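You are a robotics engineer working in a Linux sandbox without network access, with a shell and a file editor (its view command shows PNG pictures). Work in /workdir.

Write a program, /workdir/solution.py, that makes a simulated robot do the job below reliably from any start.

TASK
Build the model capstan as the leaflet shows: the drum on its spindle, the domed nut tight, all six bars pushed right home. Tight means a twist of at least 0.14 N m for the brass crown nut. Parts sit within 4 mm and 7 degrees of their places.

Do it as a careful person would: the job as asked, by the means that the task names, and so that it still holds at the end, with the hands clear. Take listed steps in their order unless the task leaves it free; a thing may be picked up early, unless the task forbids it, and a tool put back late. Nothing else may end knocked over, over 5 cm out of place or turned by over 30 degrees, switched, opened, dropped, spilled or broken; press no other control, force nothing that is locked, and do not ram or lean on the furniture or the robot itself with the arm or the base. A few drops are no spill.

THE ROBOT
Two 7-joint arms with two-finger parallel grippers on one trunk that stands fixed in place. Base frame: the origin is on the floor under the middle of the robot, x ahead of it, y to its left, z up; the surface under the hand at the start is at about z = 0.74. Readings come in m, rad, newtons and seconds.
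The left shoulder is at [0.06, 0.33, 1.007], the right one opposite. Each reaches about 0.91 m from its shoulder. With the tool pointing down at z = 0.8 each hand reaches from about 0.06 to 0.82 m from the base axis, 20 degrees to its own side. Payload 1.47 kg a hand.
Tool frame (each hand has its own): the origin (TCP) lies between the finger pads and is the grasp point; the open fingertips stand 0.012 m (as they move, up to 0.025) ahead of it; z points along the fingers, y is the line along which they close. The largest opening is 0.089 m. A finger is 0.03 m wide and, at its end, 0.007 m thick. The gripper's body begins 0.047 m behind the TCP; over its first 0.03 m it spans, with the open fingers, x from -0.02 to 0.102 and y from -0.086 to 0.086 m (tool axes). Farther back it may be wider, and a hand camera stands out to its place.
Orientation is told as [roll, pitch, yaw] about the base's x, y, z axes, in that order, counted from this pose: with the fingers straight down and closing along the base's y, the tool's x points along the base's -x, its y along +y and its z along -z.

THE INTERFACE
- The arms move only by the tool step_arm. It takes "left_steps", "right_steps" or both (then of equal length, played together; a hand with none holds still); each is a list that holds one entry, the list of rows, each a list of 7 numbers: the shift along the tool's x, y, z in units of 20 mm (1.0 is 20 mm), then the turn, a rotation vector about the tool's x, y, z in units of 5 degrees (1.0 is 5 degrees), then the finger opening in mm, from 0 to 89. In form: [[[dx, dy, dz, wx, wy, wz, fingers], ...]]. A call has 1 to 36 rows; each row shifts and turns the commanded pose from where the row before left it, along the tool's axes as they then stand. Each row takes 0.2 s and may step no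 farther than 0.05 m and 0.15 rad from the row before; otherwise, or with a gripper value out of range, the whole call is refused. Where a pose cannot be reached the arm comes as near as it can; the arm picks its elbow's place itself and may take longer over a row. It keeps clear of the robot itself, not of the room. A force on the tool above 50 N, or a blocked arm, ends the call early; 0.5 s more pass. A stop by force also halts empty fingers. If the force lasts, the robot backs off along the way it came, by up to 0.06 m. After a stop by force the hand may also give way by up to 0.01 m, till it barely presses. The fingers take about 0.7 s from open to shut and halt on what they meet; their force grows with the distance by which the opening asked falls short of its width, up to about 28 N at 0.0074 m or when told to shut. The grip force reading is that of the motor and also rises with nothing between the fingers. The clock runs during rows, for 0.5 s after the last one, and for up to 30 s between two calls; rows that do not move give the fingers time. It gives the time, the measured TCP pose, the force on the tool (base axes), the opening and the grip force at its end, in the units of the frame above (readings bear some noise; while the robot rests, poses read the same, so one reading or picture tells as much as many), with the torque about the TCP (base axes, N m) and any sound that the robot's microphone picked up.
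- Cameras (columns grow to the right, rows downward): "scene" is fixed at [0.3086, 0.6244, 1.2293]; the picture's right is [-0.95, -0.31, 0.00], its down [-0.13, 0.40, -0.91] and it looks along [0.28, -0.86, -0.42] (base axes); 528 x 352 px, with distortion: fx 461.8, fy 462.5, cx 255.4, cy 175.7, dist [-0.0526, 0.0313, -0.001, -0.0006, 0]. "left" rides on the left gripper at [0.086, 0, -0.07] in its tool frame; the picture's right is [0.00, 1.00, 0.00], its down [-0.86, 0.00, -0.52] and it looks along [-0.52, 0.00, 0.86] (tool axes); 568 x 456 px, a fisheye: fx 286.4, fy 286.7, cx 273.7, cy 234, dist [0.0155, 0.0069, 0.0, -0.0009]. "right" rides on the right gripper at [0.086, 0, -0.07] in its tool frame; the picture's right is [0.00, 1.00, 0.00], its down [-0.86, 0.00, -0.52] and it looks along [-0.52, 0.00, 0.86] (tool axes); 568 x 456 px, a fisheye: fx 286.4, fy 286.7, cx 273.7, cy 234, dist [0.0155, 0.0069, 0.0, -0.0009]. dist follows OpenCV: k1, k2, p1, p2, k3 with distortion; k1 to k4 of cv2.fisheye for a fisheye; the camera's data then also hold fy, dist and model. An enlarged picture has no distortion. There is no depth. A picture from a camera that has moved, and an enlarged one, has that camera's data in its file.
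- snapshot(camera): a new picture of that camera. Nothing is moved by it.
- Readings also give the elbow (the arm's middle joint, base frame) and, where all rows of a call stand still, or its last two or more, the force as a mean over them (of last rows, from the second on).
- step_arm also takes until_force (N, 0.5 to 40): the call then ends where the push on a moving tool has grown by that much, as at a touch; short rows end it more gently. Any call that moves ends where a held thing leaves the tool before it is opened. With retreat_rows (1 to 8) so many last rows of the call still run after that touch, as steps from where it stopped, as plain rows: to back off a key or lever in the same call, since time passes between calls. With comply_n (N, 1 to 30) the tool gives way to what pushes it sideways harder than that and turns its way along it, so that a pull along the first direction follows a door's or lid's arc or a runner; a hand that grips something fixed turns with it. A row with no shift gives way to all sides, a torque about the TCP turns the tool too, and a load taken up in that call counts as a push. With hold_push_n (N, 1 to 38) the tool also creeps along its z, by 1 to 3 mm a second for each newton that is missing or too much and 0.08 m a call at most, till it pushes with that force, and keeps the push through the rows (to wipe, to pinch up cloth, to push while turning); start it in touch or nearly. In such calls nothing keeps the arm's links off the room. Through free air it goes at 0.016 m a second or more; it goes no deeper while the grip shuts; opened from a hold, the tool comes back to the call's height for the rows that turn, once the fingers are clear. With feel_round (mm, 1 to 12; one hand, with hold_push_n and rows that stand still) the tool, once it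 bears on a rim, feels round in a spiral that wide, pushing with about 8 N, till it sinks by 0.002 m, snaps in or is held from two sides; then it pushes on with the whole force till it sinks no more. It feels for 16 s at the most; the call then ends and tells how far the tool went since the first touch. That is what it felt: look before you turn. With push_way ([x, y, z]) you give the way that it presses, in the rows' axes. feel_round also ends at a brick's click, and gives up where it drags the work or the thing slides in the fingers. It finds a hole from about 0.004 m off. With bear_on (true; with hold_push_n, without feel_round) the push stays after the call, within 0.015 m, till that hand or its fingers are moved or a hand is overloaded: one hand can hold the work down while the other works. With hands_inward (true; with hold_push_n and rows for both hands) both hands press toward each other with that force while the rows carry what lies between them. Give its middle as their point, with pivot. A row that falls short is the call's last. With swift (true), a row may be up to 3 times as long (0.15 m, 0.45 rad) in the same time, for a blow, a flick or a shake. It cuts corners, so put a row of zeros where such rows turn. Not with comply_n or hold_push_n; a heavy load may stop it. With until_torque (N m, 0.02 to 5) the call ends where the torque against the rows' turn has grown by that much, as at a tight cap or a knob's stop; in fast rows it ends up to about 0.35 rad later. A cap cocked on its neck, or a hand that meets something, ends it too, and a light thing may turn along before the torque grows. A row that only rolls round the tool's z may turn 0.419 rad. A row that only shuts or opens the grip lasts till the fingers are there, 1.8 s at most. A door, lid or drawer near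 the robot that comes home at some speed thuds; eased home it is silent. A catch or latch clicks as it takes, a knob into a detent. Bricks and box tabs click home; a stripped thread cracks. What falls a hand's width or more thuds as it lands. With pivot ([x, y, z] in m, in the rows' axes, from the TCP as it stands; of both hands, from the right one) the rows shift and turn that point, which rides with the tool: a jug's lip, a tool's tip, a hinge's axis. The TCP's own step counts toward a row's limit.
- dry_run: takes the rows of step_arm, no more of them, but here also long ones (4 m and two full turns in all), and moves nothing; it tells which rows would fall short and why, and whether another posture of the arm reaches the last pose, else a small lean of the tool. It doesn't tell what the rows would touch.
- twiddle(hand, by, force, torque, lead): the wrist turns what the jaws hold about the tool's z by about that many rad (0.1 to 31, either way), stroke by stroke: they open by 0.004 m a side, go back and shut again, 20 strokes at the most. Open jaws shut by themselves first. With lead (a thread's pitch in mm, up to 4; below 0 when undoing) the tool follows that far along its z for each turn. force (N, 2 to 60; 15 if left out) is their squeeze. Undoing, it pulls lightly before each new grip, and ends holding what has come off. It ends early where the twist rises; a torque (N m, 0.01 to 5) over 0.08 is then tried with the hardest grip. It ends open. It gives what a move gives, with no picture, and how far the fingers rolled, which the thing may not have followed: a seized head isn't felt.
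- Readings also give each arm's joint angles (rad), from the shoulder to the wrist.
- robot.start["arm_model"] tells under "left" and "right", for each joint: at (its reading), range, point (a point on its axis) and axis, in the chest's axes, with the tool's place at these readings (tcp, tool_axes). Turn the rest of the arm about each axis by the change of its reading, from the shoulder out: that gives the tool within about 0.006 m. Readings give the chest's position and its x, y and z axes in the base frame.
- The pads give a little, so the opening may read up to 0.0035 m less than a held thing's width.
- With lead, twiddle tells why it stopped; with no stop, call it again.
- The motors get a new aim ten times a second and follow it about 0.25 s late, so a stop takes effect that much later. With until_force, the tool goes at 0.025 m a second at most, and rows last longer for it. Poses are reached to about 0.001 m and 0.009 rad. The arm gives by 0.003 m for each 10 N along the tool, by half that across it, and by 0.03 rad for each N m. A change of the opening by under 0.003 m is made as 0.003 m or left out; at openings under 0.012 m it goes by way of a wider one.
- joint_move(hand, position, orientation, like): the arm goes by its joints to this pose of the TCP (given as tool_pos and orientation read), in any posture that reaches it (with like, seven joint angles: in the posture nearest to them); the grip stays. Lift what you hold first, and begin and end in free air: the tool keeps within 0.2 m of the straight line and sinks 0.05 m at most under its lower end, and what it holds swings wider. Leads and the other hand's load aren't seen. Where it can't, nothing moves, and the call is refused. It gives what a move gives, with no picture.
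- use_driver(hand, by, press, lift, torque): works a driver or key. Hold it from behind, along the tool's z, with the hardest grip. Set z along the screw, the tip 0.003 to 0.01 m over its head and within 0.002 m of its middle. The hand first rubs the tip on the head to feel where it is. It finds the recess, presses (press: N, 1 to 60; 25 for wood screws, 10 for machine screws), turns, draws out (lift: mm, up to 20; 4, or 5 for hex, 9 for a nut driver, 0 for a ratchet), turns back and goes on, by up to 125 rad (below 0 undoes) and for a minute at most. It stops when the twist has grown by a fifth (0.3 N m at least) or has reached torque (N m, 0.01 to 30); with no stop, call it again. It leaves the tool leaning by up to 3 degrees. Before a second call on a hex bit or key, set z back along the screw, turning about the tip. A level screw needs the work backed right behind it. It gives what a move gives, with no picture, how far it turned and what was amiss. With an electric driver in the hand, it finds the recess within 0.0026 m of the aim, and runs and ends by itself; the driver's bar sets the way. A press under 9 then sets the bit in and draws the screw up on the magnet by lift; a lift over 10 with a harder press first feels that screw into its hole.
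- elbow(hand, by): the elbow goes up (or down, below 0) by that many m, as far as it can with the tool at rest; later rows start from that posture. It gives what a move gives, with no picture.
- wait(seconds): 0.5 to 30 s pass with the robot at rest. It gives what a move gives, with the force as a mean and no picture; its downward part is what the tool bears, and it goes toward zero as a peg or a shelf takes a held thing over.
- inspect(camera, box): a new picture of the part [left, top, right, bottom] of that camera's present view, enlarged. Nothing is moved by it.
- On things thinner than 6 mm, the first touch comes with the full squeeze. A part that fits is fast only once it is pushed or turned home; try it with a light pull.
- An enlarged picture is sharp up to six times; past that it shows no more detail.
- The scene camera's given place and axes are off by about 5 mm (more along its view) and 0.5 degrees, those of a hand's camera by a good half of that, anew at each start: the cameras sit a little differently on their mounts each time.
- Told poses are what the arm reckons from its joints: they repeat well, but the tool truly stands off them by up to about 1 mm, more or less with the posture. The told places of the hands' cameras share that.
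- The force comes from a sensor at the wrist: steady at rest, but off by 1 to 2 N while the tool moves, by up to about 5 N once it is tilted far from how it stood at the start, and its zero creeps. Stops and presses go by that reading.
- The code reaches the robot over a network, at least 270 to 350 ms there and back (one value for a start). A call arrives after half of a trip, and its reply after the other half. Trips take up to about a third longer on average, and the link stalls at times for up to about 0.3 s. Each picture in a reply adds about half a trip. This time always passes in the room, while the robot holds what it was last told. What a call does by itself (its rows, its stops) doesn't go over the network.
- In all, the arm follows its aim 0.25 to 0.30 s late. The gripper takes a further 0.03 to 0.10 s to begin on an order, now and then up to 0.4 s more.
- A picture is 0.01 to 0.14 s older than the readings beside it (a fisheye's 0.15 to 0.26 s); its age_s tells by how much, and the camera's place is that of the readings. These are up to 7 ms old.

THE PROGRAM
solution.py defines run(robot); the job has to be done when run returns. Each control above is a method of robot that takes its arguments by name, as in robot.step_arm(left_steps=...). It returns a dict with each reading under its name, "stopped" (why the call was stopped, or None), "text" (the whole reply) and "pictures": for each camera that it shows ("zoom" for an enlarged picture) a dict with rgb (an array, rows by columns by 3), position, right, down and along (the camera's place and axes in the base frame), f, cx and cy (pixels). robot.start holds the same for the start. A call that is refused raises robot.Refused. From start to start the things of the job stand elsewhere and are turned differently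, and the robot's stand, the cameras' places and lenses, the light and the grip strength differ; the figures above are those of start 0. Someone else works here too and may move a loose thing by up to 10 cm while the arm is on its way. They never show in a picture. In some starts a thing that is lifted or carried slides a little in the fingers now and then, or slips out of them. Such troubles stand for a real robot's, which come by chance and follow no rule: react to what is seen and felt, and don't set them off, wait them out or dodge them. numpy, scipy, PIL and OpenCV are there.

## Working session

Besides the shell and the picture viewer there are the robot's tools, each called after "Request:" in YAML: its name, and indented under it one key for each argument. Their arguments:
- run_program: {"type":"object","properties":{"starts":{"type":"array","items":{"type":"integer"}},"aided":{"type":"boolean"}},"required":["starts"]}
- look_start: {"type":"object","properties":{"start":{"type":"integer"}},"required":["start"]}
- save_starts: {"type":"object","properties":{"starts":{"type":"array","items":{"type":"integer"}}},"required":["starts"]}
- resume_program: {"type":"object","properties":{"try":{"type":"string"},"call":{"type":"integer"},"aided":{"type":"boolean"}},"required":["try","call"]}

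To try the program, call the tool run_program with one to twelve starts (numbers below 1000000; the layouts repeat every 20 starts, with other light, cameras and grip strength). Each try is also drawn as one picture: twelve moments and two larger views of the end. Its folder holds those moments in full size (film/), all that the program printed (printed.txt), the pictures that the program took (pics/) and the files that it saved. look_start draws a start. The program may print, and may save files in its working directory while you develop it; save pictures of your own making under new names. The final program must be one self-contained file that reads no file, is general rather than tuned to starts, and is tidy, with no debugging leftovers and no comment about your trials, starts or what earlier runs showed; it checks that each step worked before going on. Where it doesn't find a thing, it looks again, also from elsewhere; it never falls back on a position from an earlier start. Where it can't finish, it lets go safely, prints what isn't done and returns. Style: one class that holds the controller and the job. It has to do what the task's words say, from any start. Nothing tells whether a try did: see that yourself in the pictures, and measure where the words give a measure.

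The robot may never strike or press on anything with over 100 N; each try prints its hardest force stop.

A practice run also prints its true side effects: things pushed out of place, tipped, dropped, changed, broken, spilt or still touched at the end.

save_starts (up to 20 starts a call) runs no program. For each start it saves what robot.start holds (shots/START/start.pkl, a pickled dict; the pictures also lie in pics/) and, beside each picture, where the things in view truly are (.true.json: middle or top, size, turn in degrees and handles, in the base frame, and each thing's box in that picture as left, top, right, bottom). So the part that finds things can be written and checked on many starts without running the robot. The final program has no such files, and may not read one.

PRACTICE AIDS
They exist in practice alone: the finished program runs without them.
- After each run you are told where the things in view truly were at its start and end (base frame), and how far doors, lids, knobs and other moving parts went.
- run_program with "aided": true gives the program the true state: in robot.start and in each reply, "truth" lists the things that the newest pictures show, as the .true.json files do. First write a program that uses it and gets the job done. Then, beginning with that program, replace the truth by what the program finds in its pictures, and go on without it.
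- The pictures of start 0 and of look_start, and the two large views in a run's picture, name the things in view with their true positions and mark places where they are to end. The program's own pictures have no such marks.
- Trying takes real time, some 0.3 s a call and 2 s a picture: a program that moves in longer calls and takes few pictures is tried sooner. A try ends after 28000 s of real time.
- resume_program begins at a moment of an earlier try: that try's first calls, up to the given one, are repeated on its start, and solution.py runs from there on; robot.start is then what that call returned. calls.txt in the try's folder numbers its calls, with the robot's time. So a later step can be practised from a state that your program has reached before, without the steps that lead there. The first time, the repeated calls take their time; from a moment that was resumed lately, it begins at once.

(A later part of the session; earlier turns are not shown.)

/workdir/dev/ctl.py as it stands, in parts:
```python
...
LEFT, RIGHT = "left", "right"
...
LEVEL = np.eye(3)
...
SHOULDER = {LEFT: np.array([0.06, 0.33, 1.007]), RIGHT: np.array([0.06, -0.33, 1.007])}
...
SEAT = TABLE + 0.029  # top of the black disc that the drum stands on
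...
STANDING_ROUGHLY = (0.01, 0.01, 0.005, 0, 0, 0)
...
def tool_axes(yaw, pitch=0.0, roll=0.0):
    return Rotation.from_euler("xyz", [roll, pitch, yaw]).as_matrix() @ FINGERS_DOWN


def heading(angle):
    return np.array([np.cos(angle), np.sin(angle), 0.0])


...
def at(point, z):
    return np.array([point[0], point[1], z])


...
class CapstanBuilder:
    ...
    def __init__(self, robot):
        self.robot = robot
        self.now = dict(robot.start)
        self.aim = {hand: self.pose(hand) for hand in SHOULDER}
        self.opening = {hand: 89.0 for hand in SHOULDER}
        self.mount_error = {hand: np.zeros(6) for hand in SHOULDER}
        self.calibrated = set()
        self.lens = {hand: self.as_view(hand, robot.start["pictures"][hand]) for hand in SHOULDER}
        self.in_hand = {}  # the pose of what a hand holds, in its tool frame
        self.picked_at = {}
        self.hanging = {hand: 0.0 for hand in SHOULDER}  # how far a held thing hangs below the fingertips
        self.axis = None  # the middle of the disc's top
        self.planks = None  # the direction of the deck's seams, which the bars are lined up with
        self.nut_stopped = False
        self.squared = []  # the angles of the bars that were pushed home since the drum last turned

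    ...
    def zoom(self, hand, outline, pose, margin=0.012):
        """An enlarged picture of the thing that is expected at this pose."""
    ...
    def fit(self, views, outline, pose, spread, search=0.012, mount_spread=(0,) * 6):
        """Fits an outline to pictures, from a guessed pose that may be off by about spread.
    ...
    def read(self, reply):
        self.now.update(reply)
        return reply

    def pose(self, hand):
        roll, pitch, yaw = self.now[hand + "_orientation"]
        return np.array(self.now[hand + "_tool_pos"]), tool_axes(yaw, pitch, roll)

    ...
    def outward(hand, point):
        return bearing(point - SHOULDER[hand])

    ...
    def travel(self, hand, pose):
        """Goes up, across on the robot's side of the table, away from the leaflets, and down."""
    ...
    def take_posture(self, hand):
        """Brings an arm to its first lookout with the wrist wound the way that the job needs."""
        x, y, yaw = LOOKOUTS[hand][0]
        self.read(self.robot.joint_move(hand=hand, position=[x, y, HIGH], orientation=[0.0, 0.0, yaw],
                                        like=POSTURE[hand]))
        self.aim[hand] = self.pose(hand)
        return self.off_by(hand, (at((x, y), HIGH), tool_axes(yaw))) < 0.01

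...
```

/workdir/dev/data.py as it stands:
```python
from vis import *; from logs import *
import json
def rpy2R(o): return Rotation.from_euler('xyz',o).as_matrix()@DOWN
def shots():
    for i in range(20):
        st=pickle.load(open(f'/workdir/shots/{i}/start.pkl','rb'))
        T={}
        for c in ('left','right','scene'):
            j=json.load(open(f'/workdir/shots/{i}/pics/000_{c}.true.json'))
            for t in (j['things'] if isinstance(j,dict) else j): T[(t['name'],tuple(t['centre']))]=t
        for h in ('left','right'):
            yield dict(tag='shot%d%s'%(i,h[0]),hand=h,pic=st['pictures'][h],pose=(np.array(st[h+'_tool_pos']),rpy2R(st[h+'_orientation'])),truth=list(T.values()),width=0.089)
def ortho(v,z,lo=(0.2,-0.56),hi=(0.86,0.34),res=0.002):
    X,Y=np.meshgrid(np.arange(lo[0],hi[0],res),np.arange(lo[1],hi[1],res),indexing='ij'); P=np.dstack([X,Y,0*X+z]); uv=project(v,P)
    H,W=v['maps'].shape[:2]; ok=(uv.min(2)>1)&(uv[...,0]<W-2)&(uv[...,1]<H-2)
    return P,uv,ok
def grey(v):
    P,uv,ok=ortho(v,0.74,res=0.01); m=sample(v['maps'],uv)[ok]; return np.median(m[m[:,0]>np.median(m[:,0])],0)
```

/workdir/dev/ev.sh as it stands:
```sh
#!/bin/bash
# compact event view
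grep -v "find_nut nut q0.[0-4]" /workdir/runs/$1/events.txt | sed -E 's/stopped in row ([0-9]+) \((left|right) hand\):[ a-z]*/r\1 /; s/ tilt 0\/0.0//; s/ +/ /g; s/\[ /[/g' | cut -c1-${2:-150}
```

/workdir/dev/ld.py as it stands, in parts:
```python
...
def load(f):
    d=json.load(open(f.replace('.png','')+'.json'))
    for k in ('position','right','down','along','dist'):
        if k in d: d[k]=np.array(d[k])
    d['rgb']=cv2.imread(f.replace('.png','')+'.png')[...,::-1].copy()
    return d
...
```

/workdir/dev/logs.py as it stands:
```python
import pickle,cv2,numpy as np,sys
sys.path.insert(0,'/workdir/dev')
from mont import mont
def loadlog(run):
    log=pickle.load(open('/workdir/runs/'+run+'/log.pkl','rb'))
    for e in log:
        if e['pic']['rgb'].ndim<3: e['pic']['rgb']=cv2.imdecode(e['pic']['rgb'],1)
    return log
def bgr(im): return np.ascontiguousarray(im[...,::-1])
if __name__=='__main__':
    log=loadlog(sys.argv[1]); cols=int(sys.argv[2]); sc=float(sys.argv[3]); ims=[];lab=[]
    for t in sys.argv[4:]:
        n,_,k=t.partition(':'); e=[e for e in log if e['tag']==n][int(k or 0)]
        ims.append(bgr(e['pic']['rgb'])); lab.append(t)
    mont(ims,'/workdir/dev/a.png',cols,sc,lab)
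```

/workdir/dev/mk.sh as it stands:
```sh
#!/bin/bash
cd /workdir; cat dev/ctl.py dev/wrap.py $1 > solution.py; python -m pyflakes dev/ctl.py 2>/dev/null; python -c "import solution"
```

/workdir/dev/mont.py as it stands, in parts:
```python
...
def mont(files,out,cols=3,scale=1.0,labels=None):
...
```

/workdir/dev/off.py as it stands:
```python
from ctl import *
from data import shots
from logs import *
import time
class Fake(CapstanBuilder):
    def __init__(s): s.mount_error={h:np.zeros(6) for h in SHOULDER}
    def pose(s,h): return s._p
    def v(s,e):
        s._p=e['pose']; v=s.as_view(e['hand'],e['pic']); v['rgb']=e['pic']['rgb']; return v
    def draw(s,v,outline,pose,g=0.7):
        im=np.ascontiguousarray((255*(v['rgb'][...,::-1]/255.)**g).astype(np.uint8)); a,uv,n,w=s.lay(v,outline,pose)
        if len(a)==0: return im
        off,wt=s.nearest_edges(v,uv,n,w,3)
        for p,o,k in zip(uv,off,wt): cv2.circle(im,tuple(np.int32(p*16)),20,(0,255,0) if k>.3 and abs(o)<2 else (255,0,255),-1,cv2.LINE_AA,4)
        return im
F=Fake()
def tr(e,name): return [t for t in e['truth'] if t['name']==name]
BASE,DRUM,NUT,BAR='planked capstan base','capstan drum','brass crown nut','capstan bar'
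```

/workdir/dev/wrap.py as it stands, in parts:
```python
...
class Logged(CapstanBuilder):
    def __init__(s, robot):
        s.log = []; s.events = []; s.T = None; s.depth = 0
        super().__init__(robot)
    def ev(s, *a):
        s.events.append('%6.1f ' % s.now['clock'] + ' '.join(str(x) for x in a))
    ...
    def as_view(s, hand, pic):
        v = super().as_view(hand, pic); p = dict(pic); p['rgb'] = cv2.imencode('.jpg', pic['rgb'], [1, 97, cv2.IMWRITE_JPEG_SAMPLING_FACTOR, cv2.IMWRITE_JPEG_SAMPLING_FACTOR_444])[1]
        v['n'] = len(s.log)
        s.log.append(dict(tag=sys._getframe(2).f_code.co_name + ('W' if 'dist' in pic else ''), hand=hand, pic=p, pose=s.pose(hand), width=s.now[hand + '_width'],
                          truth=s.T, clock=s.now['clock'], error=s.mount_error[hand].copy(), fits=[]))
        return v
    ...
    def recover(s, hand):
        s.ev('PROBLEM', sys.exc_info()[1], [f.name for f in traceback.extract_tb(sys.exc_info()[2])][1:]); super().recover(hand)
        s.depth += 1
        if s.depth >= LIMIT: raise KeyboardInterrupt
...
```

```bash
cd /workdir/dev; ./ev.sh 020_start123 | grep -E "BARS|PROBLEM|sight_base top" | head -40; cat show.py
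```

```text
 343.8 #35 sight_base top q1.00 [0.5481 -0.0294 0.769 ] err [-1.7 -0.2 -0.6] 
 343.8 BARS [] planks 158 
 398.9 #41 sight_base top q1.00 [0.548 -0.0291 0.7689] err [-1.3 0.3 -0.3] 
 398.9 BARS [(20, 0.7)] planks 158 derr 0.7 perr 1.1
 455.5 #47 sight_base top q1.00 [0.548 -0.0289 0.7691] err [-1.4 0.2 -0.5] 
 455.5 BARS [(20, 0.7), (-40, 1.4)] planks 158 derr 1.2 perr 1.1
 512.2 #53 sight_base top q0.99 [0.548 -0.0286 0.7689] err [-1.7 0. -0.4] 
 512.2 BARS [(18, 1.2), (-102, 0.7), (-42, 1.1)] planks 158 derr 2.0 perr 1.1
 568.3 #59 sight_base top q1.00 [0.5479 -0.0289 0.7691] err [-1.5 0.2 -0.6] 
 568.3 BARS [(19, 1.2), (-161, 1.1), (-101, 1.0), (-41, 1.2)] planks 158 derr 1.6 perr 1.1
 629.7 #66 sight_base top q1.00 [0.5482 -0.0289 0.7689] err [-1.4 -0. -0.3] 
 629.7 BARS [(20, 0.8), (140, 1.9), (-160, 1.8), (-100, 1.7), (-40, 1.9)] planks 158 derr 0.4 perr 1.1
 776.6 #83 sight_base top q0.40 [0.5487 -0.0283 0.769 ] err [-1.5 -0.7 -0.5] 
 790.3 #89 sight_base top q0.43 [0.5485 -0.0286 0.769 ] err [-1.3 -0.4 -0.4] 
 803.9 #95 sight_base top q0.40 [0.5486 -0.0284 0.769 ] err [-1.5 -0.6 -0.5] 
 817.5 #101 sight_base top q0.44 [0.5489 -0.0283 0.769 ] err [-1.3 -0.9 -0.4] 
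 831.1 #107 sight_base top q0.44 [0.5486 -0.0284 0.769 ] err [-1.4 -0.6 -0.5] 
 838.6 PROBLEM the base cannot be made out ['mount_bars', 'survey_bars', 'survey_bars', 'sight_base']
 844.8 #113 sight_base top q0.39 [0.5483 -0.0284 0.769 ] err [-1.6 -0.4 -0.5] 
 858.5 #119 sight_base top q0.41 [0.5486 -0.0286 0.769 ] err [-1.2 -0.5 -0.4] 
 872.2 #125 sight_base top q0.43 [0.5485 -0.0285 0.769 ] err [-1.4 -0.5 -0.4] 
 886.0 #131 sight_base top q0.43 [0.5488 -0.0281 0.769 ] err [-1.6 -0.9 -0.5] 
 899.6 #137 sight_base top q0.46 [0.5485 -0.0284 0.769 ] err [-1.5 -0.6 -0.5] 
 899.6 BARS [(6, 2.0), (66, 1.9), (126, 3.1), (-174, 3.5), (-114, 3.2), (-54, 2.6)] planks 158 derr 0.8 perr 1.1
 927.2 #139 sight_base top q0.41 [0.5487 -0.0287 0.769 ] err [-1.2 -0.6 -0.4] 
 940.9 #145 sight_base top q0.40 [0.5488 -0.0283 0.769 ] err [-1.4 -0.8 -0.5] 
 954.6 #151 sight_base top q0.43 [0.5485 -0.0285 0.769 ] err [-1.4 -0.5 -0.5] 
 968.2 #157 sight_base top q0.42 [0.5487 -0.0285 0.769 ] err [-1.3 -0.7 -0.4] 
 981.9 #163 sight_base top q0.42 [0.5484 -0.0284 0.769 ] err [-1.6 -0.4 -0.5] 
 989.4 PROBLEM the base cannot be made out ['mount_bars', 'survey_bars', 'survey_bars', 'sight_base']
 995.5 #169 sight_base top q0.44 [0.5483 -0.0285 0.769 ] err [-1.5 -0.3 -0.5] 
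1009.3 #175 sight_base top q0.45 [0.5486 -0.0284 0.769 ] err [-1.5 -0.7 -0.5] 
1009.3 BARS [(5, 1.7), (65, 1.8), (125, 2.4), (-175, 3.1), (-115, 3.1), (-55, 2.5)] planks 158 derr 0.6 perr 1.1
1032.9 #177 sight_base top q0.42 [0.5484 -0.0286 0.769 ] err [-1.4 -0.4 -0.5] 
1046.5 #183 sight_base top q0.41 [0.5484 -0.0285 0.769 ] err [-1.5 -0.4 -0.5] 
1060.3 #189 sight_base top q0.43 [0.5486 -0.0286 0.769 ] err [-1.3 -0.5 -0.4] 
1074.1 #195 sight_base top q0.42 [0.5485 -0.0286 0.769 ] err [-1.4 -0.4 -0.4] 
1087.8 #201 sight_base top q0.43 [0.5486 -0.0285 0.769 ] err [-1.4 -0.6 -0.4] 
1095.4 PROBLEM the base cannot be made out ['mount_bars', 'survey_bars', 'survey_bars', 'sight_base']
1101.4 #207 sight_base top q0.44 [0.5486 -0.0283 0.769 ] err [-1.5 -0.7 -0.5] 
import sys
from off import *
# python show.py RUN cols scale n n n ... ; n+ draws fits
log=loadlog(sys.argv[1]); cols=int(sys.argv[2]); sc=float(sys.argv[3]); ims=[];lab=[]
for t in sys.argv[4:]:
    e=log[int(t.rstrip('+'))]
    if t.endswith('+') and e['fits']:
        F.mount_error[e['hand']]=e['error']; v=F.v(e); name,g,p,q,_=max(e['fits'],key=lambda f:f[3])
        ims.append(F.draw(v,getattr(F,name),p)); lab.append('%s %s q%.2f'%(t,e['tag'],q))
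    else:
        ims.append(bgr(e['pic']['rgb'])); lab.append(t+' '+e['tag'])
mont(ims,'/workdir/dev/a.png',cols,sc,lab)
```

```bash
cd /workdir/dev; ./ev.sh 020_start123 | sed -n '/^ *629.7/,/^ *776.6/p' | cut -c1-130; python show.py 020_start123 2 0.9 66+ 83+; cp a.png b.png; python show.py 020_start129 3 0.8 16+ 17+ 19+
```

```text
 629.7 #66 sight_base top q1.00 [0.5482 -0.0289 0.7689] err [-1.4 -0. -0.3] 
 629.7 BARS [(20, 0.8), (140, 1.9), (-160, 1.8), (-100, 1.7), (-40, 1.9)] planks 158 derr 0.4 perr 1.1
 641.6 #70 close_up bar q0.77 [0.5618 -0.2662 0.7581] err [-3.2 -0.6 -1.1] tilt 0/0.1 
 657.5 #71 sight_base capstan q0.55 [0.5495 -0.0273 0.7691] err [-2.3 -1.4 -0.1] 
 657.5 socket q0.73 err 0.7
 661.6 #72 sight_held bar q0.71 [0.5955 -0.141 0.8371] err [-3. -0.6 -4.1] tilt 0/2.3 
 661.6 held [0.3 -0.8 10.7] slid [0.2 -0.8 -3.6] [0. 2.1 0.2]
 670.0 > touch r8 [0.58, -0.1034, 0.8451] [-0.9, -0.9, -0.2]
 675.2 #73 sight_base capstan q0.54 [0.5493 -0.0269 0.7691] err [-2.8 -1.4 -0.1] 
 675.2 socket q0.74 err 1.4
 679.3 #74 sight_held bar q0.66 [0.5976 -0.1398 0.8349] err [-2.4 -0.6 -4.8] tilt 2/0.6 
 679.3 held [0.8 -0.6 10.1] slid [0.4 0.3 -0.6] [-0. 0.2 -0. ]
 687.6 > touch r7 [0.5818, -0.103, 0.8453] [-0.6, -0.7, 0.7]
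 692.8 #75 sight_base capstan q0.54 [0.549 -0.0271 0.7691] err [-2.7 -1.1 -0.1] 
 692.8 socket q0.76 err 1.6
 696.9 #76 sight_held bar q0.63 [0.598 -0.1394 0.8318] err [-2.6 -1. -4.6] tilt 2/0.3 
 696.9 held [0.8 -0.8 9.9] slid [0.1 -0.2 -0.2] [-0. -0.1 0. ]
 705.2 > touch r7 [0.582, -0.1043, 0.8426] [-0.2, -1.7, -0.4]
 710.2 #77 sight_base capstan q0.55 [0.5492 -0.0272 0.7691] err [-2.5 -1.3 -0.1] 
 710.2 socket q0.74 err 1.2
 714.3 #78 sight_held bar q0.64 [0.597 -0.1394 0.8328] err [-2.6 -1.1 -4.6] tilt 2/0.1 
 714.3 held [0.5 -0.8 10.1] slid [-0.4 0. 0.2] [-0. -0.1 -0. ]
 722.7 > touch r7 [0.582, -0.1046, 0.8436] [-0.5, -1.5, -0.7]
 727.6 #79 sight_base capstan q0.57 [0.549 -0.0273 0.7691] err [-2.5 -1. -0.1] 
 727.6 socket q0.75 err 1.1
 731.7 #80 sight_held bar q0.66 [0.5966 -0.1399 0.8318] err [-2.3 -0.5 -4.7] tilt 2/0.2 
 731.7 held [0.6 -0.7 10.1] slid [0.2 0.1 -0.1] [-0. 0.2 -0.1]
 740.1 > touch r7 [0.5808, -0.1051, 0.8419] [-0.3, -1.7, -0.1]
 745.0 #81 sight_base capstan q0.55 [0.549 -0.0274 0.7691] err [-2.4 -0.9 -0.1] 
 745.0 socket q0.73 err 1.5
 749.1 #82 sight_held bar q0.67 [0.5997 -0.1385 0.8347] err [-2.6 -0.8 -4.6] tilt 2/0.2 
 749.1 held [0.3 -1. 10.3] slid [-0.3 -0.3 0.2] [-0. -0.2 0.1]
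 759.3 > touch r16 [0.5748, -0.0878, 0.846] [-0.3, -1.6, -0.4]
 769.0 > touch r4 [0.5565, -0.0932, 0.8457] [-0.4, -1.7, -0.6]
 769.0 pushed 0.4
 776.6 #83 sight_base top q0.40 [0.5487 -0.0283 0.769 ] err [-1.5 -0.7 -0.5] 
```

View /workdir/dev/b.png

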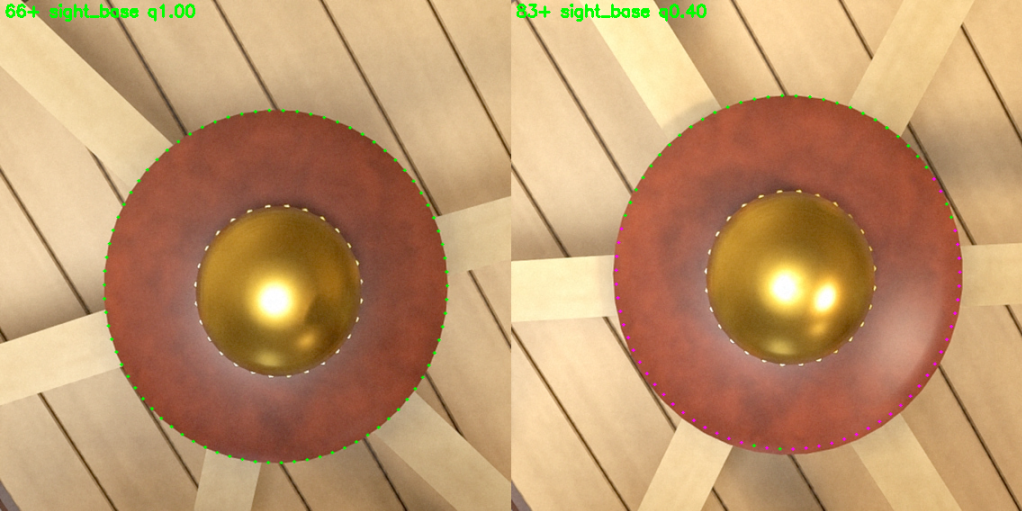

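View /workdir/dev/a.png

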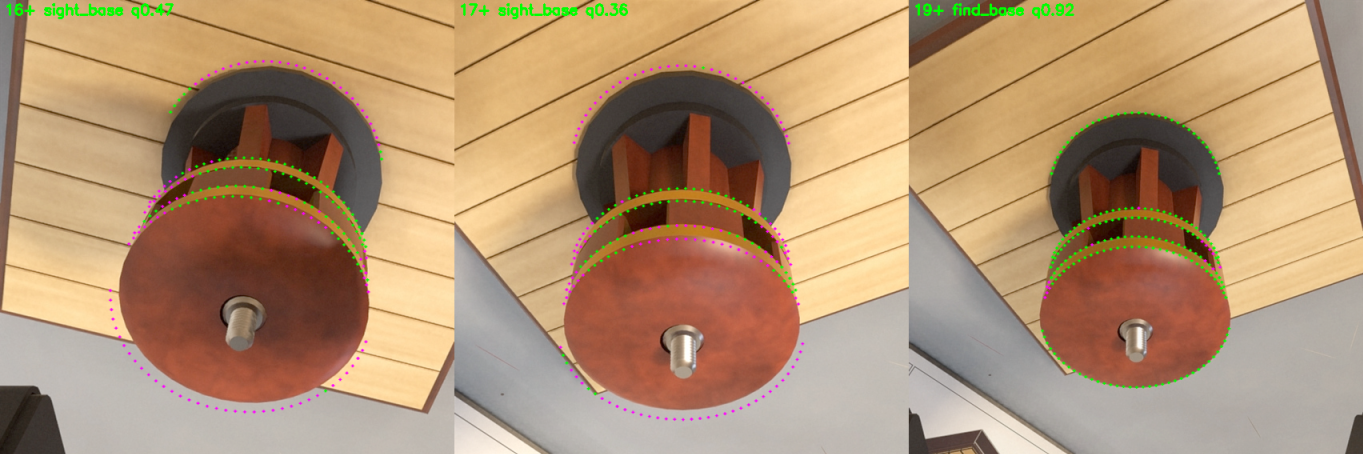

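```bash
cd /workdir/dev; for r in ../runs/018_* ../runs/019_* ../runs/020_*; do r=$(basename $r); echo -n "$r "; ./ev.sh $r 200| grep calibrate | sed -E 's/.*calibrate (\w+) (q....).*\] (\[.*\])/\1 \2 \3/' | tr '\n' ' '; ./ev.sh $r | grep -A1 drum_is_seated | tail -1 | awk '{print $5}'; done; python - <<'E'
from off import *
L=loadlog('020_start123')
for n in (59,66,83,89): e=L[n]; print(n,e['pose'][0],e['pic']['f'],e['pic'].get('age_s'),e['pic']['position'],e['error'], tr(e,DRUM), tr(e,NUT)[0]['centre'])
E
```

```text
018_start0 drum q0.72 [0.6 4.9 -3.7 -0.9 2.7 -0.1] capstan q0.87 [-0.5 -1.6 -1.2 0.2 1.9 0. ] q0.83
018_start13 drum q0.68 [-0.1 -0.7 0.3 -0. 2.5 -0. ] capstan q0.82 [0.3 0.1 -2.5 0. 2.7 0. ] q0.64
018_start14 drum q0.77 [-1.6 -0.7 0.4 -0.9 -2.1 0. ] capstan q0.86 [1.7 -0.6 -3.8 -0. 2.9 0. ] q0.54
018_start2 drum q0.67 [-1.7 -1.7 -1.6 -0.3 1.3 0.1] capstan q0.78 [-0.5 -0.2 -0.4 -0.4 2.3 0. ] q0.74
018_start7 drum q0.71 [-1.1 -1.2 -2.3 -0.5 0.6 0. ] capstan q0.84 [-2.3 -0.6 1.8 1.3 -0.7 0. ] q0.68
018_start9 drum q0.75 [1.6 1.1 0.1 0.5 -2. -0. ] capstan q0.85 [-1. 0.7 -0.5 -0.7 1.2 -0. ] q0.86
019_start1 drum q0.72 [-0.5 1.7 1.6 0.9 -3.2 -0. ] capstan q0.86 [0.1 -0.3 0.6 0.4 0.8 -0. ] q0.86
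019_start10 drum q0.69 [2.8 1.6 -2.6 0.9 0. -0.1] capstan q0.80 [-3.4 -4.5 6.1 0.2 0.4 0.1] q0.60
019_start11 drum q0.72 [-1. -1.6 1.2 -1.8 1.9 0. ] capstan q0.87 [0.2 -0. -0.3 0.4 0.6 -0. ] q0.85
019_start12 drum q0.01 [0.2 -0.6 0.2 0. 0. 0. ]  18.1 PROBLEM the drum is not where it was seen ['mount_drum', 'calibrate'] drum q0.64 [1.2 -1.8 -0.3 -0.8 -0.1 0. ] capstan q0.86 [0.3 0.2 -0.7 -0.5 1.5 0. ] q0.84
019_start15 drum q0.68 [4.1 0.9 -7.3 -0.6 -2.5 -0. ] capstan q0.85 [-0.1 -0.7 1. 0.6 1.7 0. ] q0.76
019_start17 drum q0.72 [-0.5 1.8 1.7 -1. 1.7 -0.1] capstan q0.85 [0.2 -0.5 3.6 0.6 1.1 0. ] q0.62
019_start19 drum q0.00 [0. 0. 0. 0. 0. 0.]  21.1 PROBLEM the drum is not where it was seen ['mount_drum', 'calibrate'] drum q0.76 [-0.5 -0.3 2.5 -1.3 1. 0. ] capstan q0.78 [-2.5 1.3 -0.5 -0.7 1.4 -0. ] q0.91
019_start3 drum q0.77 [1.3 -2.3 1.6 -0.6 0.8 0. ] capstan q0.88 [2.7 0. -4.6 -0.8 1.7 0. ] q0.58
019_start4 drum q0.75 [5.1 2.9 -4.3 -1.4 -2.9 -0. ] capstan q0.86 [-2.9 0.5 1.3 0.6 -1.3 -0. ] q0.90
019_start5 drum q0.73 [6.3 1. -7.9 -0.4 -0.2 -0. ] capstan q0.88 [0.4 0.3 -3.9 -0.6 0.3 -0. ] q0.54
019_start6 drum q0.69 [0.9 1.2 -1. 0. 2.3 -0. ] capstan q0.86 [-3.5 0.2 0.3 0.6 -1.2 -0. ] q0.86
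019_start8 drum q0.72 [-1.6 -0.8 -0.1 0.4 0.5 0. ] capstan q0.74 [-3. 0.9 1.5 -0.6 1.7 -0. ] q0.61
020_start120 drum q0.74 [-1.8 0. 3. -0.9 -5.7 -0. ] capstan q0.81 [3. 0.1 -0.3 0.7 2.3 0. ] q0.82
020_start121 drum q0.74 [2.9 2.9 1.9 -1.6 -2. -0.1] capstan q0.84 [-3.2 2.1 -0. 0.6 -1.8 -0. ] q0.85
020_start122 drum q0.77 [4.8 3.5 1.2 -1.1 -1.7 -0. ] capstan q0.85 [-4.3 0.1 -2.6 -0. 1.2 -0. ] q0.59
020_start123 drum q0.73 [0. -2.3 -5.7 0.8 0.2 0.1] capstan q0.85 [1.1 -1. 0.5 0.5 0.3 0. ] q0.84
020_start124 drum q0.71 [0.4 -1.9 -3.6 -0.3 -0.2 0. ] capstan q0.84 [-0.1 1.2 -3.5 -0.6 2.1 -0. ] q0.57
020_start126 drum q0.73 [3.5 -1.9 1.5 -0.1 1.7 0. ] capstan q0.85 [0.7 2.3 -7.2 0.9 -1.5 -0.1] q0.49
020_start127 drum q0.68 [-5.7 -2.8 1.8 0.1 -0.6 0.1] capstan q0.83 [2.4 -0.8 -3.5 0.6 -0. 0. ] q0.61
020_start129 drum q0.75 [-0.1 2.8 4.6 -0.2 -2.4 -0.1] q0.47
020_start133 drum q0.74 [-0. -1.3 -0.8 -1.9 -0.5 0.1] q0.46
020_start134 drum q0.72 [-1.2 -0.5 -0.5 -0.6 2.1 0. ] capstan q0.85 [-1.5 -1.8 -1.3 -0.3 2.5 0. ] q0.79
020_start136 drum q0.69 [-3.4 -0.2 -1. 0.5 0.9 -0. ] capstan q0.83 [-0. -0.5 3. -0.8 2.4 -0. ] q0.64
020_start139 drum q0.69 [3.1 -1. -1.7 -1. -2.8 0. ] q0.48
59 [0.5133 0.019  0.96  ] 1346.8 0.167 [ 0.5503 -0.0306  1.0513] [ 1.14830121e-03 -9.97774369e-04  4.56792614e-04  4.66855591e-04
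  2.55410454e-04  2.59244533e-05] [{'name': 'capstan drum', 'centre': [0.549, -0.03, 0.807], 'size': [0.058, 0.058, 0.076], 'yaw': 169.0, 'tilt': 0, 'foot_top_z': [0.769, 0.845]}] [0.549, -0.03, 0.854]
66 [0.5129 0.0192 0.9595] 1343.9 0.169 [ 0.55   -0.0298  1.0511] [ 1.14830121e-03 -9.97774369e-04  4.56792614e-04  4.66855591e-04
  2.55410454e-04  2.59244533e-05] [{'name': 'capstan drum', 'centre': [0.549, -0.03, 0.807], 'size': [0.058, 0.058, 0.076], 'yaw': 111.0, 'tilt': 0, 'foot_top_z': [0.769, 0.845]}] [0.549, -0.03, 0.854]
83 [0.5123 0.0207 0.9601] 1349.6 0.188 [ 0.5492 -0.0278  1.052 ] [ 1.14830121e-03 -9.97774369e-04  4.56792614e-04  4.66855591e-04
  2.55410454e-04  2.59244533e-05] [{'name': 'capstan drum', 'centre': [0.549, -0.03, 0.807], 'size': [0.058, 0.058, 0.076], 'yaw': 97.0, 'tilt': 0, 'foot_top_z': [0.769, 0.845]}] [0.549, -0.03, 0.854]
89 [0.5122 0.0201 0.9602] 1346.8 0.169 [ 0.5492 -0.0286  1.0519] [ 1.14830121e-03 -9.97774369e-04  4.56792614e-04  4.66855591e-04
  2.55410454e-04  2.59244533e-05] [{'name': 'capstan drum', 'centre': [0.549, -0.03, 0.807], 'size': [0.058, 0.058, 0.076], 'yaw': 97.0, 'tilt': 0, 'foot_top_z': [0.769, 0.845]}] [0.549, -0.03, 0.854]
```

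```bash
cd /workdir/dev; for r in ../runs/019_* ../runs/020_*; do r=$(basename $r); echo -n "$r "; ./ev.sh $r 200| grep -E "sight_base top" | awk '{printf "%s ", substr($5,3)}' | cut -c1-100; echo -n "      held z: "; ./ev.sh $r | grep "sight_held bar" | sed -E 's/.*err \[\S+ \S+ (\S+) ?\].*/\1/' | tr '\n' ' '; echo; done; ./ev.sh 020_start123 | sed -n '/^ *568.3/,/^ *629.7/p' | cut -c1-130; grep -n "" ../runs/020_start123/calls.txt | sed -n 215,250p | cut -c1-170
```

```text
019_start1 .99 .97 .99 .99 .98 .98 .00 
      held z: -0.6 -0.2 -0.2 -0.6 -0.8 -0.2 
019_start10 .99 .96 .00 .00 .00 .00 .00 
      held z: -0.8 -0.8 -1.2 -1.4 -1. -1.8 -1.6 -1.5 
019_start11 .97 .97 .96 .99 .99 .99 .97 
      held z: -1.3 -1.1 -2.1 -1.5 -1.7 -2.4 -1.4 -1.9 -2. -1.4 
019_start12 .96 .99 .00 .00 .00 .99 .99 .00 .00 .99 .97 
      held z: -2.2 -2. -1.5 -1.5 -1.5 -2.2 -2.4 -2.2 
019_start15 .99 .00 .00 .99 .99 .99 .97 
      held z: -1.6 -0.3 -1. -1.2 -1. -2.9 
019_start17 .00 .00 .97 .99 .00 .00 .00 
      held z: -1.7 -1.5 -1.3 -1.5 -2.6 -1.6 -1.2 -1.5 -2.3 
019_start19 .00 .96 .96 .94 .94 .92 .93 .93 .87 .93 .92 .93 .92 .93 
      held z: -1.5 -2.2 -1.9 -1.8 -2.2 -2.4 -2.5 -1.8 -2.5 -2.9 -2. -3.2 
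019_start3 .95 .99 .99 .96 .00 .97 .00 .00 
      held z: -1.4 -1.1 -1. -1.9 -1.1 -1.5 -1.5 -2. -2. -1.6 -1.5 
019_start4 .99 .00 .99 .00 .00 .00 .99 
      held z: -0.9 -0.9 -1.1 -1.2 -1.7 -1.3 
019_start5 .00 .00 .00 .00 .00 .99 .97 
      held z: -0.9 -0.5 -1.3 -1.1 -1.2 -1.7 -1.3 
019_start6 .00 .00 .00 .00 .00 .00 .00 
      held z: -1. -0.2 0. -0.2 0.2 -0.2 
019_start8 .99 .00 .98 .00 .99 .00 .98 
      held z: -1.7 -1. -0.8 -1.3 -1. -1.4 -0.8 -1.6 -1.3 
020_start120 .97 .99 .00 .00 .99 .00 .99 .99 .97 .99 .98 .98 .97 
      held z: -1.2 -2. -1.1 -1.7 -2. -1.9 
020_start121 .00 .00 .00 .98 .99 .00 .97 .98 .00 .99 .99 .99 
      held z: -0.6 -0.8 -0.5 -0.6 -0.8 -1.2 
020_start122 .97 .97 .99 .99 .00 .00 .00 .00 .00 .00 .00 .00 .00 
      held z: 0. -0.2 -0.5 -0.9 -0.5 -0.6 -1. 
020_start123 .00 .00 .00 .99 .00 .00 .40 .43 .40 .44 .44 .39 .41 .43 .43 .46 .41 .40 .43 .42 .42 .44 .45 .42 .41 
      held z: -0.8 -0.7 -0.8 -1.6 -1.2 -4.1 -4.8 -4.6 -4.6 -4.7 -4.6 
020_start124 .00 .97 .99 .97 .00 .00 .99 .97 .99 .00 .99 .99 
      held z: -1.8 -1.1 -1.8 -1.8 -1.4 -1.9 -1.4 
020_start126 .00 .00 .00 .00 .00 .00 .00 .00 .00 .00 .00 .00 .99 .00 .00 .00 .00 
      held z: -0.9 0.1 0.2 -0.2 -0.2 -0.5 
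020_start127 .97 .96 .99 .99 .97 .00 .96 .96 .99 .97 .95 .97 .99 .95 .95 .97 .97 .99 .97 .97 .00 .99 .99 .97 .99 
      held z: -1.8 -0.1 -0.5 -0.7 -1.5 -0.9 
020_start129       held z: 
020_start133       held z: 
020_start134 .97 .99 .97 .97 .99 .99 .97 .00 .99 .99 
      held z: -0.8 -1. -0.8 -1.8 -1.5 -2. -1.7 -1.8 
020_start136 .99 .00 .99 .00 .00 .99 .00 .00 .00 .00 .00 .00 
      held z: -1.2 -1.2 -1.9 0.1 -0.4 -0. 
020_start139       held z: 
 568.3 #59 sight_base top q1.00 [0.5479 -0.0289 0.7691] err [-1.5 0.2 -0.6] 
 568.3 BARS [(19, 1.2), (-161, 1.1), (-101, 1.0), (-41, 1.2)] planks 158 derr 1.6 perr 1.1
 580.6 #63 close_up bar q0.88 [0.5993 -0.2827 0.7576] err [-0. 0.8 -0.6] tilt 0/0.2 
 596.9 #64 sight_base capstan q0.80 [0.5486 -0.0293 0.7692] err [-0.8 0.1 -0.2] 
 596.9 socket q0.70 err 0.4
 600.9 #65 sight_held bar q0.78 [0.59 -0.1461 0.8352] err [0.1 0.1 -1.2] tilt 0/0.5 
 600.9 held [-0.1 -0.8 14.5] slid [0.8 -0.8 -1.1] [-0. -0.1 0.1]
 611.0 > touch r15 [0.5698, -0.0924, 0.8485] [0.3, -1.7, -0.3]
 620.7 > touch r4 [0.5073, -0.082, 0.8485] [-0.7, -1.5, -0.2]
 620.7 pushed 0.5
 629.7 #66 sight_base top q1.00 [0.5482 -0.0289 0.7689] err [-1.4 -0. -0.3] 
215:215 590.8 s step_arm
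216:216 596.9 s step_arm
217:217 597.2 s inspect
218:218 600.9 s step_arm
219:219 601.3 s inspect
220:220 603.2 s step_arm
221:221 604.5 s step_arm
222:222 605.7 s step_arm
223:223 607.0 s step_arm
224:224 611.0 s step_arm
225:225 619.1 s step_arm
226:226 620.7 s step_arm
227:227 622.3 s step_arm
228:228 624.4 s step_arm
229:229 629.7 s step_arm
230:230 630.0 s inspect
231:231 630.6 s inspect
232:232 631.2 s snapshot
233:233 637.0 s step_arm
234:234 637.4 s snapshot
235:235 641.6 s step_arm
236:236 642.0 s inspect
237:237 643.7 s step_arm
238:238 645.0 s step_arm
239:239 646.2 s step_arm
240:240 647.5 s step_arm
241:241 650.0 s step_arm
242:242 651.9 s step_arm
243:243 657.5 s step_arm
244:244 657.9 s inspect
245:245 661.6 s step_arm
246:246 661.9 s inspect
247:247 663.8 s step_arm
248:248 665.1 s step_arm
249:249 666.4 s step_arm
250:250 667.6 s step_arm
```

```bash
cd /workdir/dev; python - <<'E'
from off import *
L=loadlog('020_start123')
W=[(i,e) for i,e in enumerate(L) if e['tag'].endswith('W') and e['hand']=='right']
print([(i,round(e['clock']),round(e['width'],4)) for i,e in W][:24])
ims=[bgr(L[i]['pic']['rgb'])[250:,:] for i in (61,62,68,69,84,86)]
mont(ims,'a.png',2,1.4,[str(i) for i in (61,62,68,69,84,86)])
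E
```

```text
[(1, 0, 0.0888), (22, 92, 0.0888), (37, 344, 0.0888), (43, 399, 0.0888), (49, 456, 0.0888), (55, 512, 0.0884), (61, 568, 0.0884), (62, 576, 0.0884), (68, 630, 0.0888), (69, 637, 0.0888), (84, 777, 0.0888), (87, 784, 0.0888), (90, 790, 0.0888), (93, 798, 0.0888), (96, 804, 0.0888), (99, 811, 0.0888), (102, 818, 0.0888), (105, 825, 0.0888), (108, 831, 0.0888), (111, 839, 0.0888), (114, 845, 0.0888), (117, 852, 0.0888), (120, 858, 0.0888), (123, 866, 0.0888)]
```

View /workdir/dev/a.png

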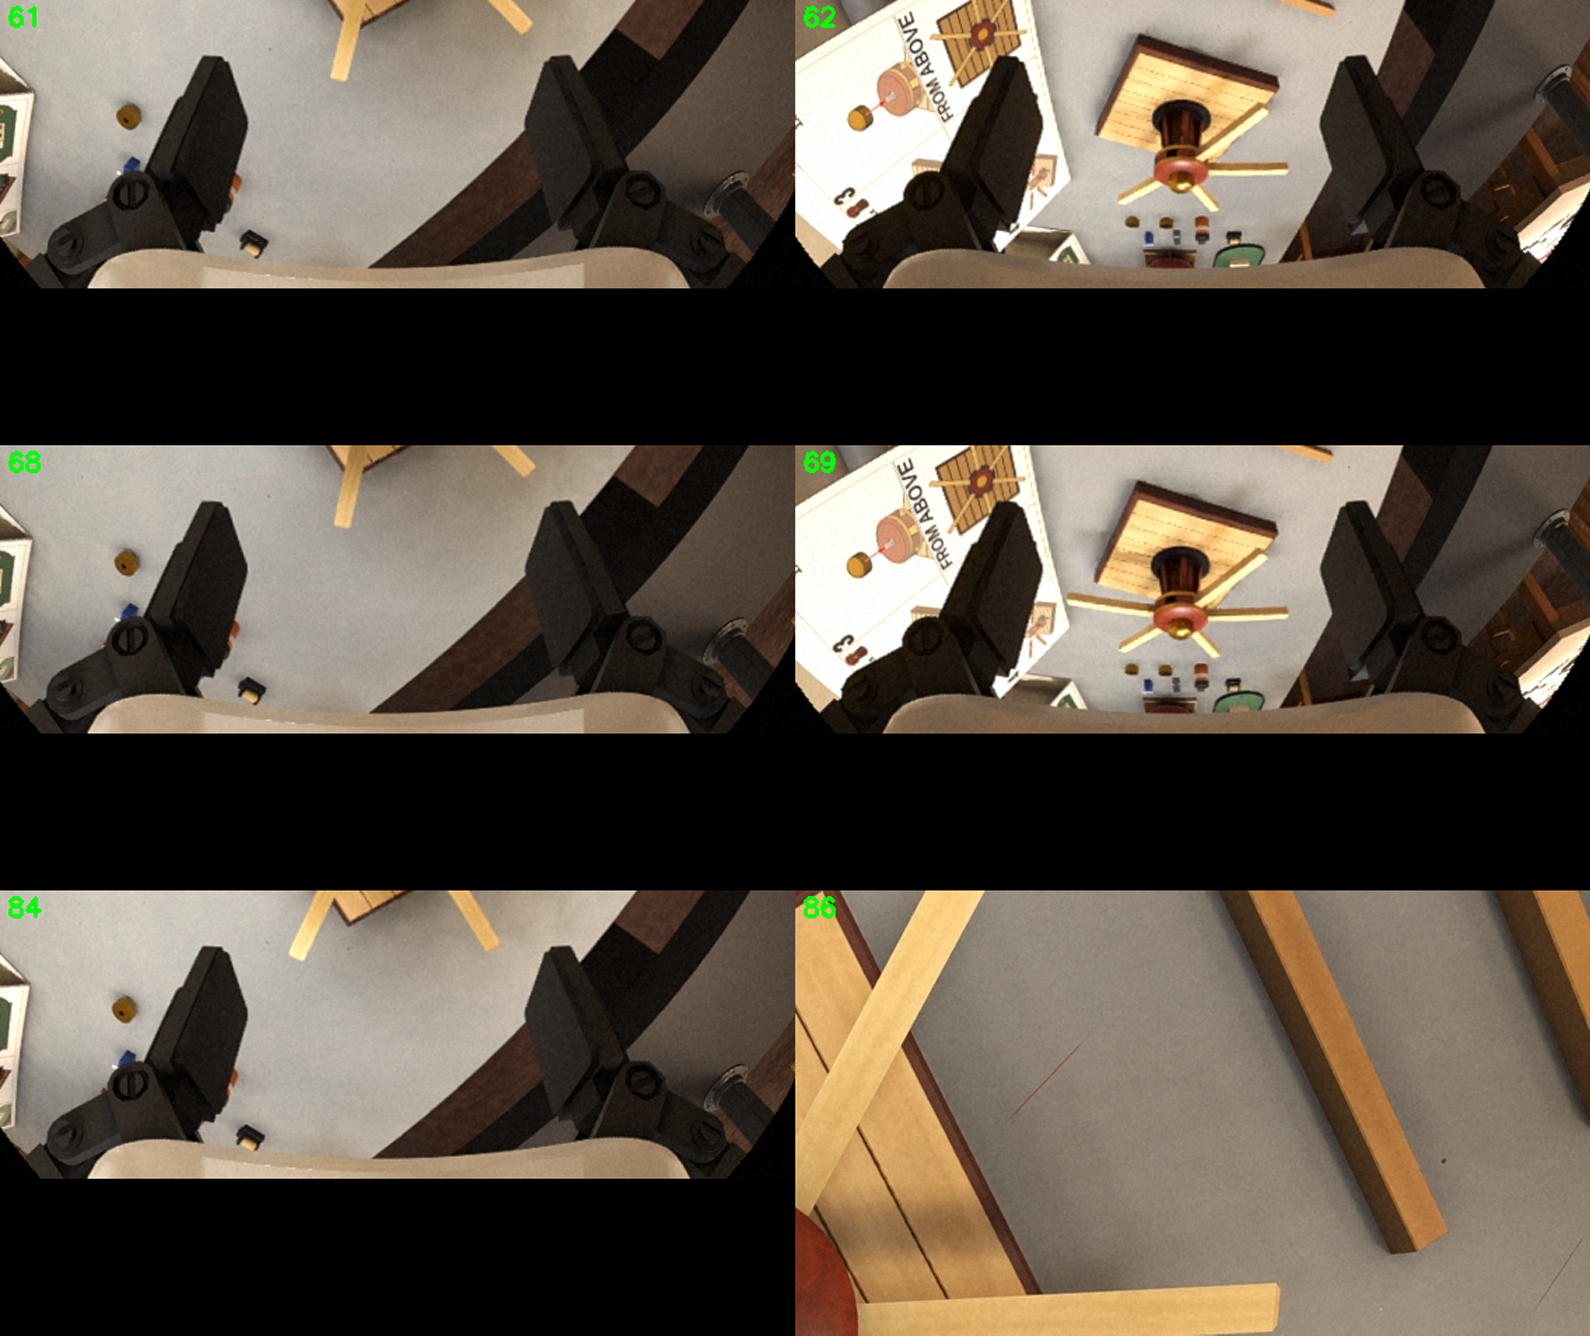

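```bash
cd /workdir/dev; ./ev.sh 020_start127 | sed -n '/^ *701.0/,/^ *870/p' | grep -v "bar_end" | cut -c1-140 | head -40; cat > probe.py <<'E'

def run(robot):
    j = Logged(robot); s = j
    def rep(tag):
        print(tag, s.now['right_tool_pos'], s.now['right_joint angles'], s.now['right_elbow'], s.now['chest position'], s.now['chest axes'][0])
    s.mount_error[RIGHT] = np.array([1.148e-3, -1e-3, 4.57e-4, 4.67e-4, 2.55e-4, 2.6e-5]); s.calibrated.add(RIGHT)
    s.axis = np.array([0.5482, -0.0289, SEAT]); rep('start')
    def meas(tag):
        yaw = s.outward(RIGHT, s.axis) + 1.65
        s.travel(RIGHT, (at(s.axis + 0.06 * heading(yaw), 0.96), tool_axes(yaw, 0.3)))
        v = s.zoom(RIGHT, s.top_outline, (s.axis, LEVEL)); p, q, _ = s.fit([v], s.top_outline, (s.axis, LEVEL), STANDING_ROUGHLY)
        print(tag, p[0].round(4), q); rep('  ')
    meas('first')
    s.take_posture(RIGHT); rep('posture'); meas('after joint_move')
    s.read(robot.elbow(hand=RIGHT, by=-0.08)); s.aim[RIGHT] = s.pose(RIGHT); meas('elbow down')
    s.read(robot.elbow(hand=RIGHT, by=0.15)); s.aim[RIGHT] = s.pose(RIGHT); meas('elbow up')
E
sed -i 's/self.lens = {hand: self.as_view(hand, robot.start\["pictures"\]\[hand\]) for hand in SHOULDER}/&/' ctl.py; grep -n "resume\|pictures" wrap.py | head; ls; ./mk.sh dev/probe.py
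```

```text
 701.0 #76 sight_base top q0.96 [0.577 -0.0071 0.7691] err [-0.5 0.8 -0.2] 
 701.0 BARS [(4, 2.2), (64, 1.5), (124, 2.2), (-176, 2.1), (-116, 1.7), (-56, 1.6)] planks 36 derr 0.9 perr -0.2
 719.2 > touch r3 [0.5233, -0.046, 0.845] [-0.1, -1.5, 0.0]
 719.2 pushed 0.3
 728.9 #78 sight_base top q0.96 [0.577 -0.0072 0.769 ] err [-0.4 1. -0.1] 
 728.9 BARS [(3, 1.0), (63, 1.0), (123, 3.3), (-177, 3.1), (-117, 2.7), (-57, 2.7)] planks 36 derr -0.3 perr -0.2
 744.3 > touch r4 [0.6359, -0.035, 0.8445] [0.1, -0.9, 0.4]
 744.3 pushed 1.1
 752.4 #80 sight_base top q0.99 [0.5763 -0.0073 0.7692] err [-0.9 0.1 -0.4] 
 752.4 BARS [(2, 0.8), (62, 1.0), (122, 1.1), (-178, 3.7), (-118, 3.1), (-58, 3.1)] planks 36 derr -1.2 perr -0.2
 769.0 > touch r4 [0.6305, 0.0289, 0.845] [0.9, -0.3, 0.1]
 769.0 pushed 0.6
 778.5 #82 sight_base top q0.97 [0.5765 -0.0073 0.769 ] err [-0.8 -0.1 -0.2] 
 778.5 BARS [(3, 1.0), (63, 1.0), (123, 1.2), (-177, 2.4), (-117, 2.4), (-57, 2.4)] planks 36 derr 0.4 perr -0.2
 794.3 > touch r5 [0.5699, 0.0574, 0.8452] [0.6, 0.0, 0.0]
 794.3 pushed 1.0
 801.9 #84 sight_base top q0.95 [0.5762 -0.0075 0.7689] err [-0.8 0.4 -0.2] 
 801.9 BARS [(6, 1.0), (66, 2.2), (126, 1.7), (-174, 1.3), (-114, 3.4), (-54, 0.8)] planks 36 derr 0.5 perr -0.2
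 818.1 > touch r5 [0.5856, -0.0714, 0.8449] [1.1, -1.3, 0.2]
 818.1 pushed 0.9
 825.8 #86 sight_base top q0.97 [0.5761 -0.007 0.7691] err [-0.5 0.7 -0.2] 
 825.8 BARS [(3, 1.4), (63, 3.7), (123, 1.9), (-177, 1.4), (-117, 3.1), (-57, 0.7)] planks 36 derr 0.3 perr -0.2
 837.8 > touch r5 [0.5825, -0.0724, 0.8445] [0.7, -1.3, 0.1]
 837.8 pushed 0.5
 845.8 #88 sight_base top q0.99 [0.5763 -0.0069 0.7691] err [-0.4 0.5 -0.2] 
 845.8 BARS [(1, 2.4), (61, 2.6), (121, 1.2), (-179, 1.5), (-119, 3.7), (-59, 2.0)] planks 36 derr -0.2 perr -0.2
 861.3 > touch r4 [0.5728, 0.0582, 0.8444] [1.0, 0.2, 0.1]
 861.3 pushed 0.5
 869.0 #90 sight_base top q0.95 [0.5763 -0.0076 0.769 ] err [-0.7 0.3 -0.2] 
 869.0 BARS [(5, 2.5), (65, 2.3), (125, 1.9), (-175, 2.5), (-115, 4.2), (-55, 1.4)] planks 36 derr 0.7 perr -0.2
 884.4 > touch r4 [0.5684, 0.0586, 0.8451] [0.1, 0.3, 0.1]
 884.4 pushed 0.7
 891.7 #92 sight_base top q0.95 [0.5764 -0.0079 0.7691] err [-0.4 0.4 -0.2] 
 891.7 BARS [(8, 2.7), (68, 2.6), (128, 1.9), (-172, 1.8), (-112, 3.3), (-52, 1.8)] planks 36 derr 0.6 perr -0.2
 909.3 > touch r2 [0.5264, -0.0494, 0.8455] [0.7, -0.5, 0.0]
 909.3 pushed 1.3
 919.3 #94 sight_base top q0.97 [0.5762 -0.0072 0.7691] err [-0.3 0.7 -0.2] 
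 919.3 BARS [(8, 1.4), (68, 2.4), (128, 1.9), (-172, 1.9), (-112, 3.4), (-52, 1.8)] planks 36 derr 0.9 perr -0.2
 935.3 > touch r6 [0.5648, 0.0566, 0.8441] [-0.1, 0.4, 0.0]
 935.3 pushed 0.7
17:        if 'truth' in r and r.get('pictures'): s.T = r['truth']
18:        odd = [l for l in r['text'].split('\n') if not l.startswith(('clock', 'left_', 'right_', 'chest')) and 'joints allow' not in l and not r.get('pictures')]
a.png
aided.py
aidedlib.py
b.png
b1.py
b2.py
bundle.py
ctl.py
data.py
dims.py
ed.py
ev.sh
fin.py
ld.py
lib.py
logs.py
mk.sh
mont.py
n1.py
n2.py
n3.py
off.py
probe.py
s1.py
s2.py
show.py
stats.py
summ.py
t1.py
t2.py
t3.py
t4.py
t5.py
t6.py
t7.py
t8.py
t9.py
track.py
vis.py
wrap.py
```

```bash
cd /workdir/dev; python - <<'E'
s=open('wrap.py').read()
s=s.replace("""        super().__init__(robot)
""","""        for h in SHOULDER:
            if h not in robot.start.get('pictures', {}): robot.start.setdefault('pictures', {})[h] = robot.snapshot(camera=h)['pictures'][h]
        super().__init__(robot)
""")
s=s.replace("""truth=s.T, clock""","""joints=s.now[hand + '_joint angles'], elbow=s.now[hand + '_elbow'], truth=s.T, clock""")
s=s.replace("""[f.name for f in traceback.extract_tb(sys.exc_info()[2])][1:]);""","""[f.name for f in traceback.extract_tb(sys.exc_info()[2])][1:], s.now[hand + '_tool_pos'], s.now[hand + '_orientation'], s.now[hand + '_joint angles'], s.now['text'][:300].split('clock')[0]);""")
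open('wrap.py','w').write(s)
E
./mk.sh dev/probe.py; python - <<'E'
import pickle
s=pickle.load(open('/workdir/shots/0/start.pkl','rb')); print([k for k in s]); print([j['range'] for j in s['arm_model']['right']['joints']] if 'joints' in s['arm_model']['right'] else s['arm_model']['right'])
E
```

```text
['stopped', 'text', 'clock', 'left_tool_pos', 'left_orientation', 'left_force', 'left_ft_torque', 'left_width', 'left_grip_force', 'left_joint angles', 'left_elbow', 'right_tool_pos', 'right_orientation', 'right_force', 'right_ft_torque', 'right_width', 'right_grip_force', 'right_joint angles', 'right_elbow', 'chest position', 'chest axes', 'pictures', 'arm_model']
{'at': [-1.22435, -0.51382, 0.76847, 2.1389, 0.35483, 1.39871, 2.55289], 'range': [[-3.05433, 3.05433], [-2.02458, 2.05949], [-3.05433, 3.05433], [-0.05236, 3.15905], [-3.05433, 3.05433], [-1.65806, 3.10669], [-3.05433, 3.05433]], 'point': [[0.06, -0.33, 0.0], [0.06, -0.33, 0.0], [0.0111, -0.1945, 0.2552], [0.0566, -0.2131, 0.2737], [0.3627, -0.3846, 0.2869], [0.3627, -0.3846, 0.2869], [0.426, -0.4268, 0.1899]], 'axis': [[0.0, 0.0, 1.0], [0.9406, 0.3396, 0.0], [-0.1669, 0.4623, 0.8709], [0.4707, 0.8135, -0.3416], [0.8201, -0.5462, -0.1706], [0.5544, 0.8322, 0.0008], [0.0009, 0.0003, -1.0]], 'slides': [False, False, False, False, False, False, False], 'tcp': [0.4262, -0.4267, 0.0401], 'tool_axes': [[-1.0, -0.0011, -0.0009], [-0.0011, 1.0, 0.0003], [0.0009, 0.0003, -1.0]]}
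```

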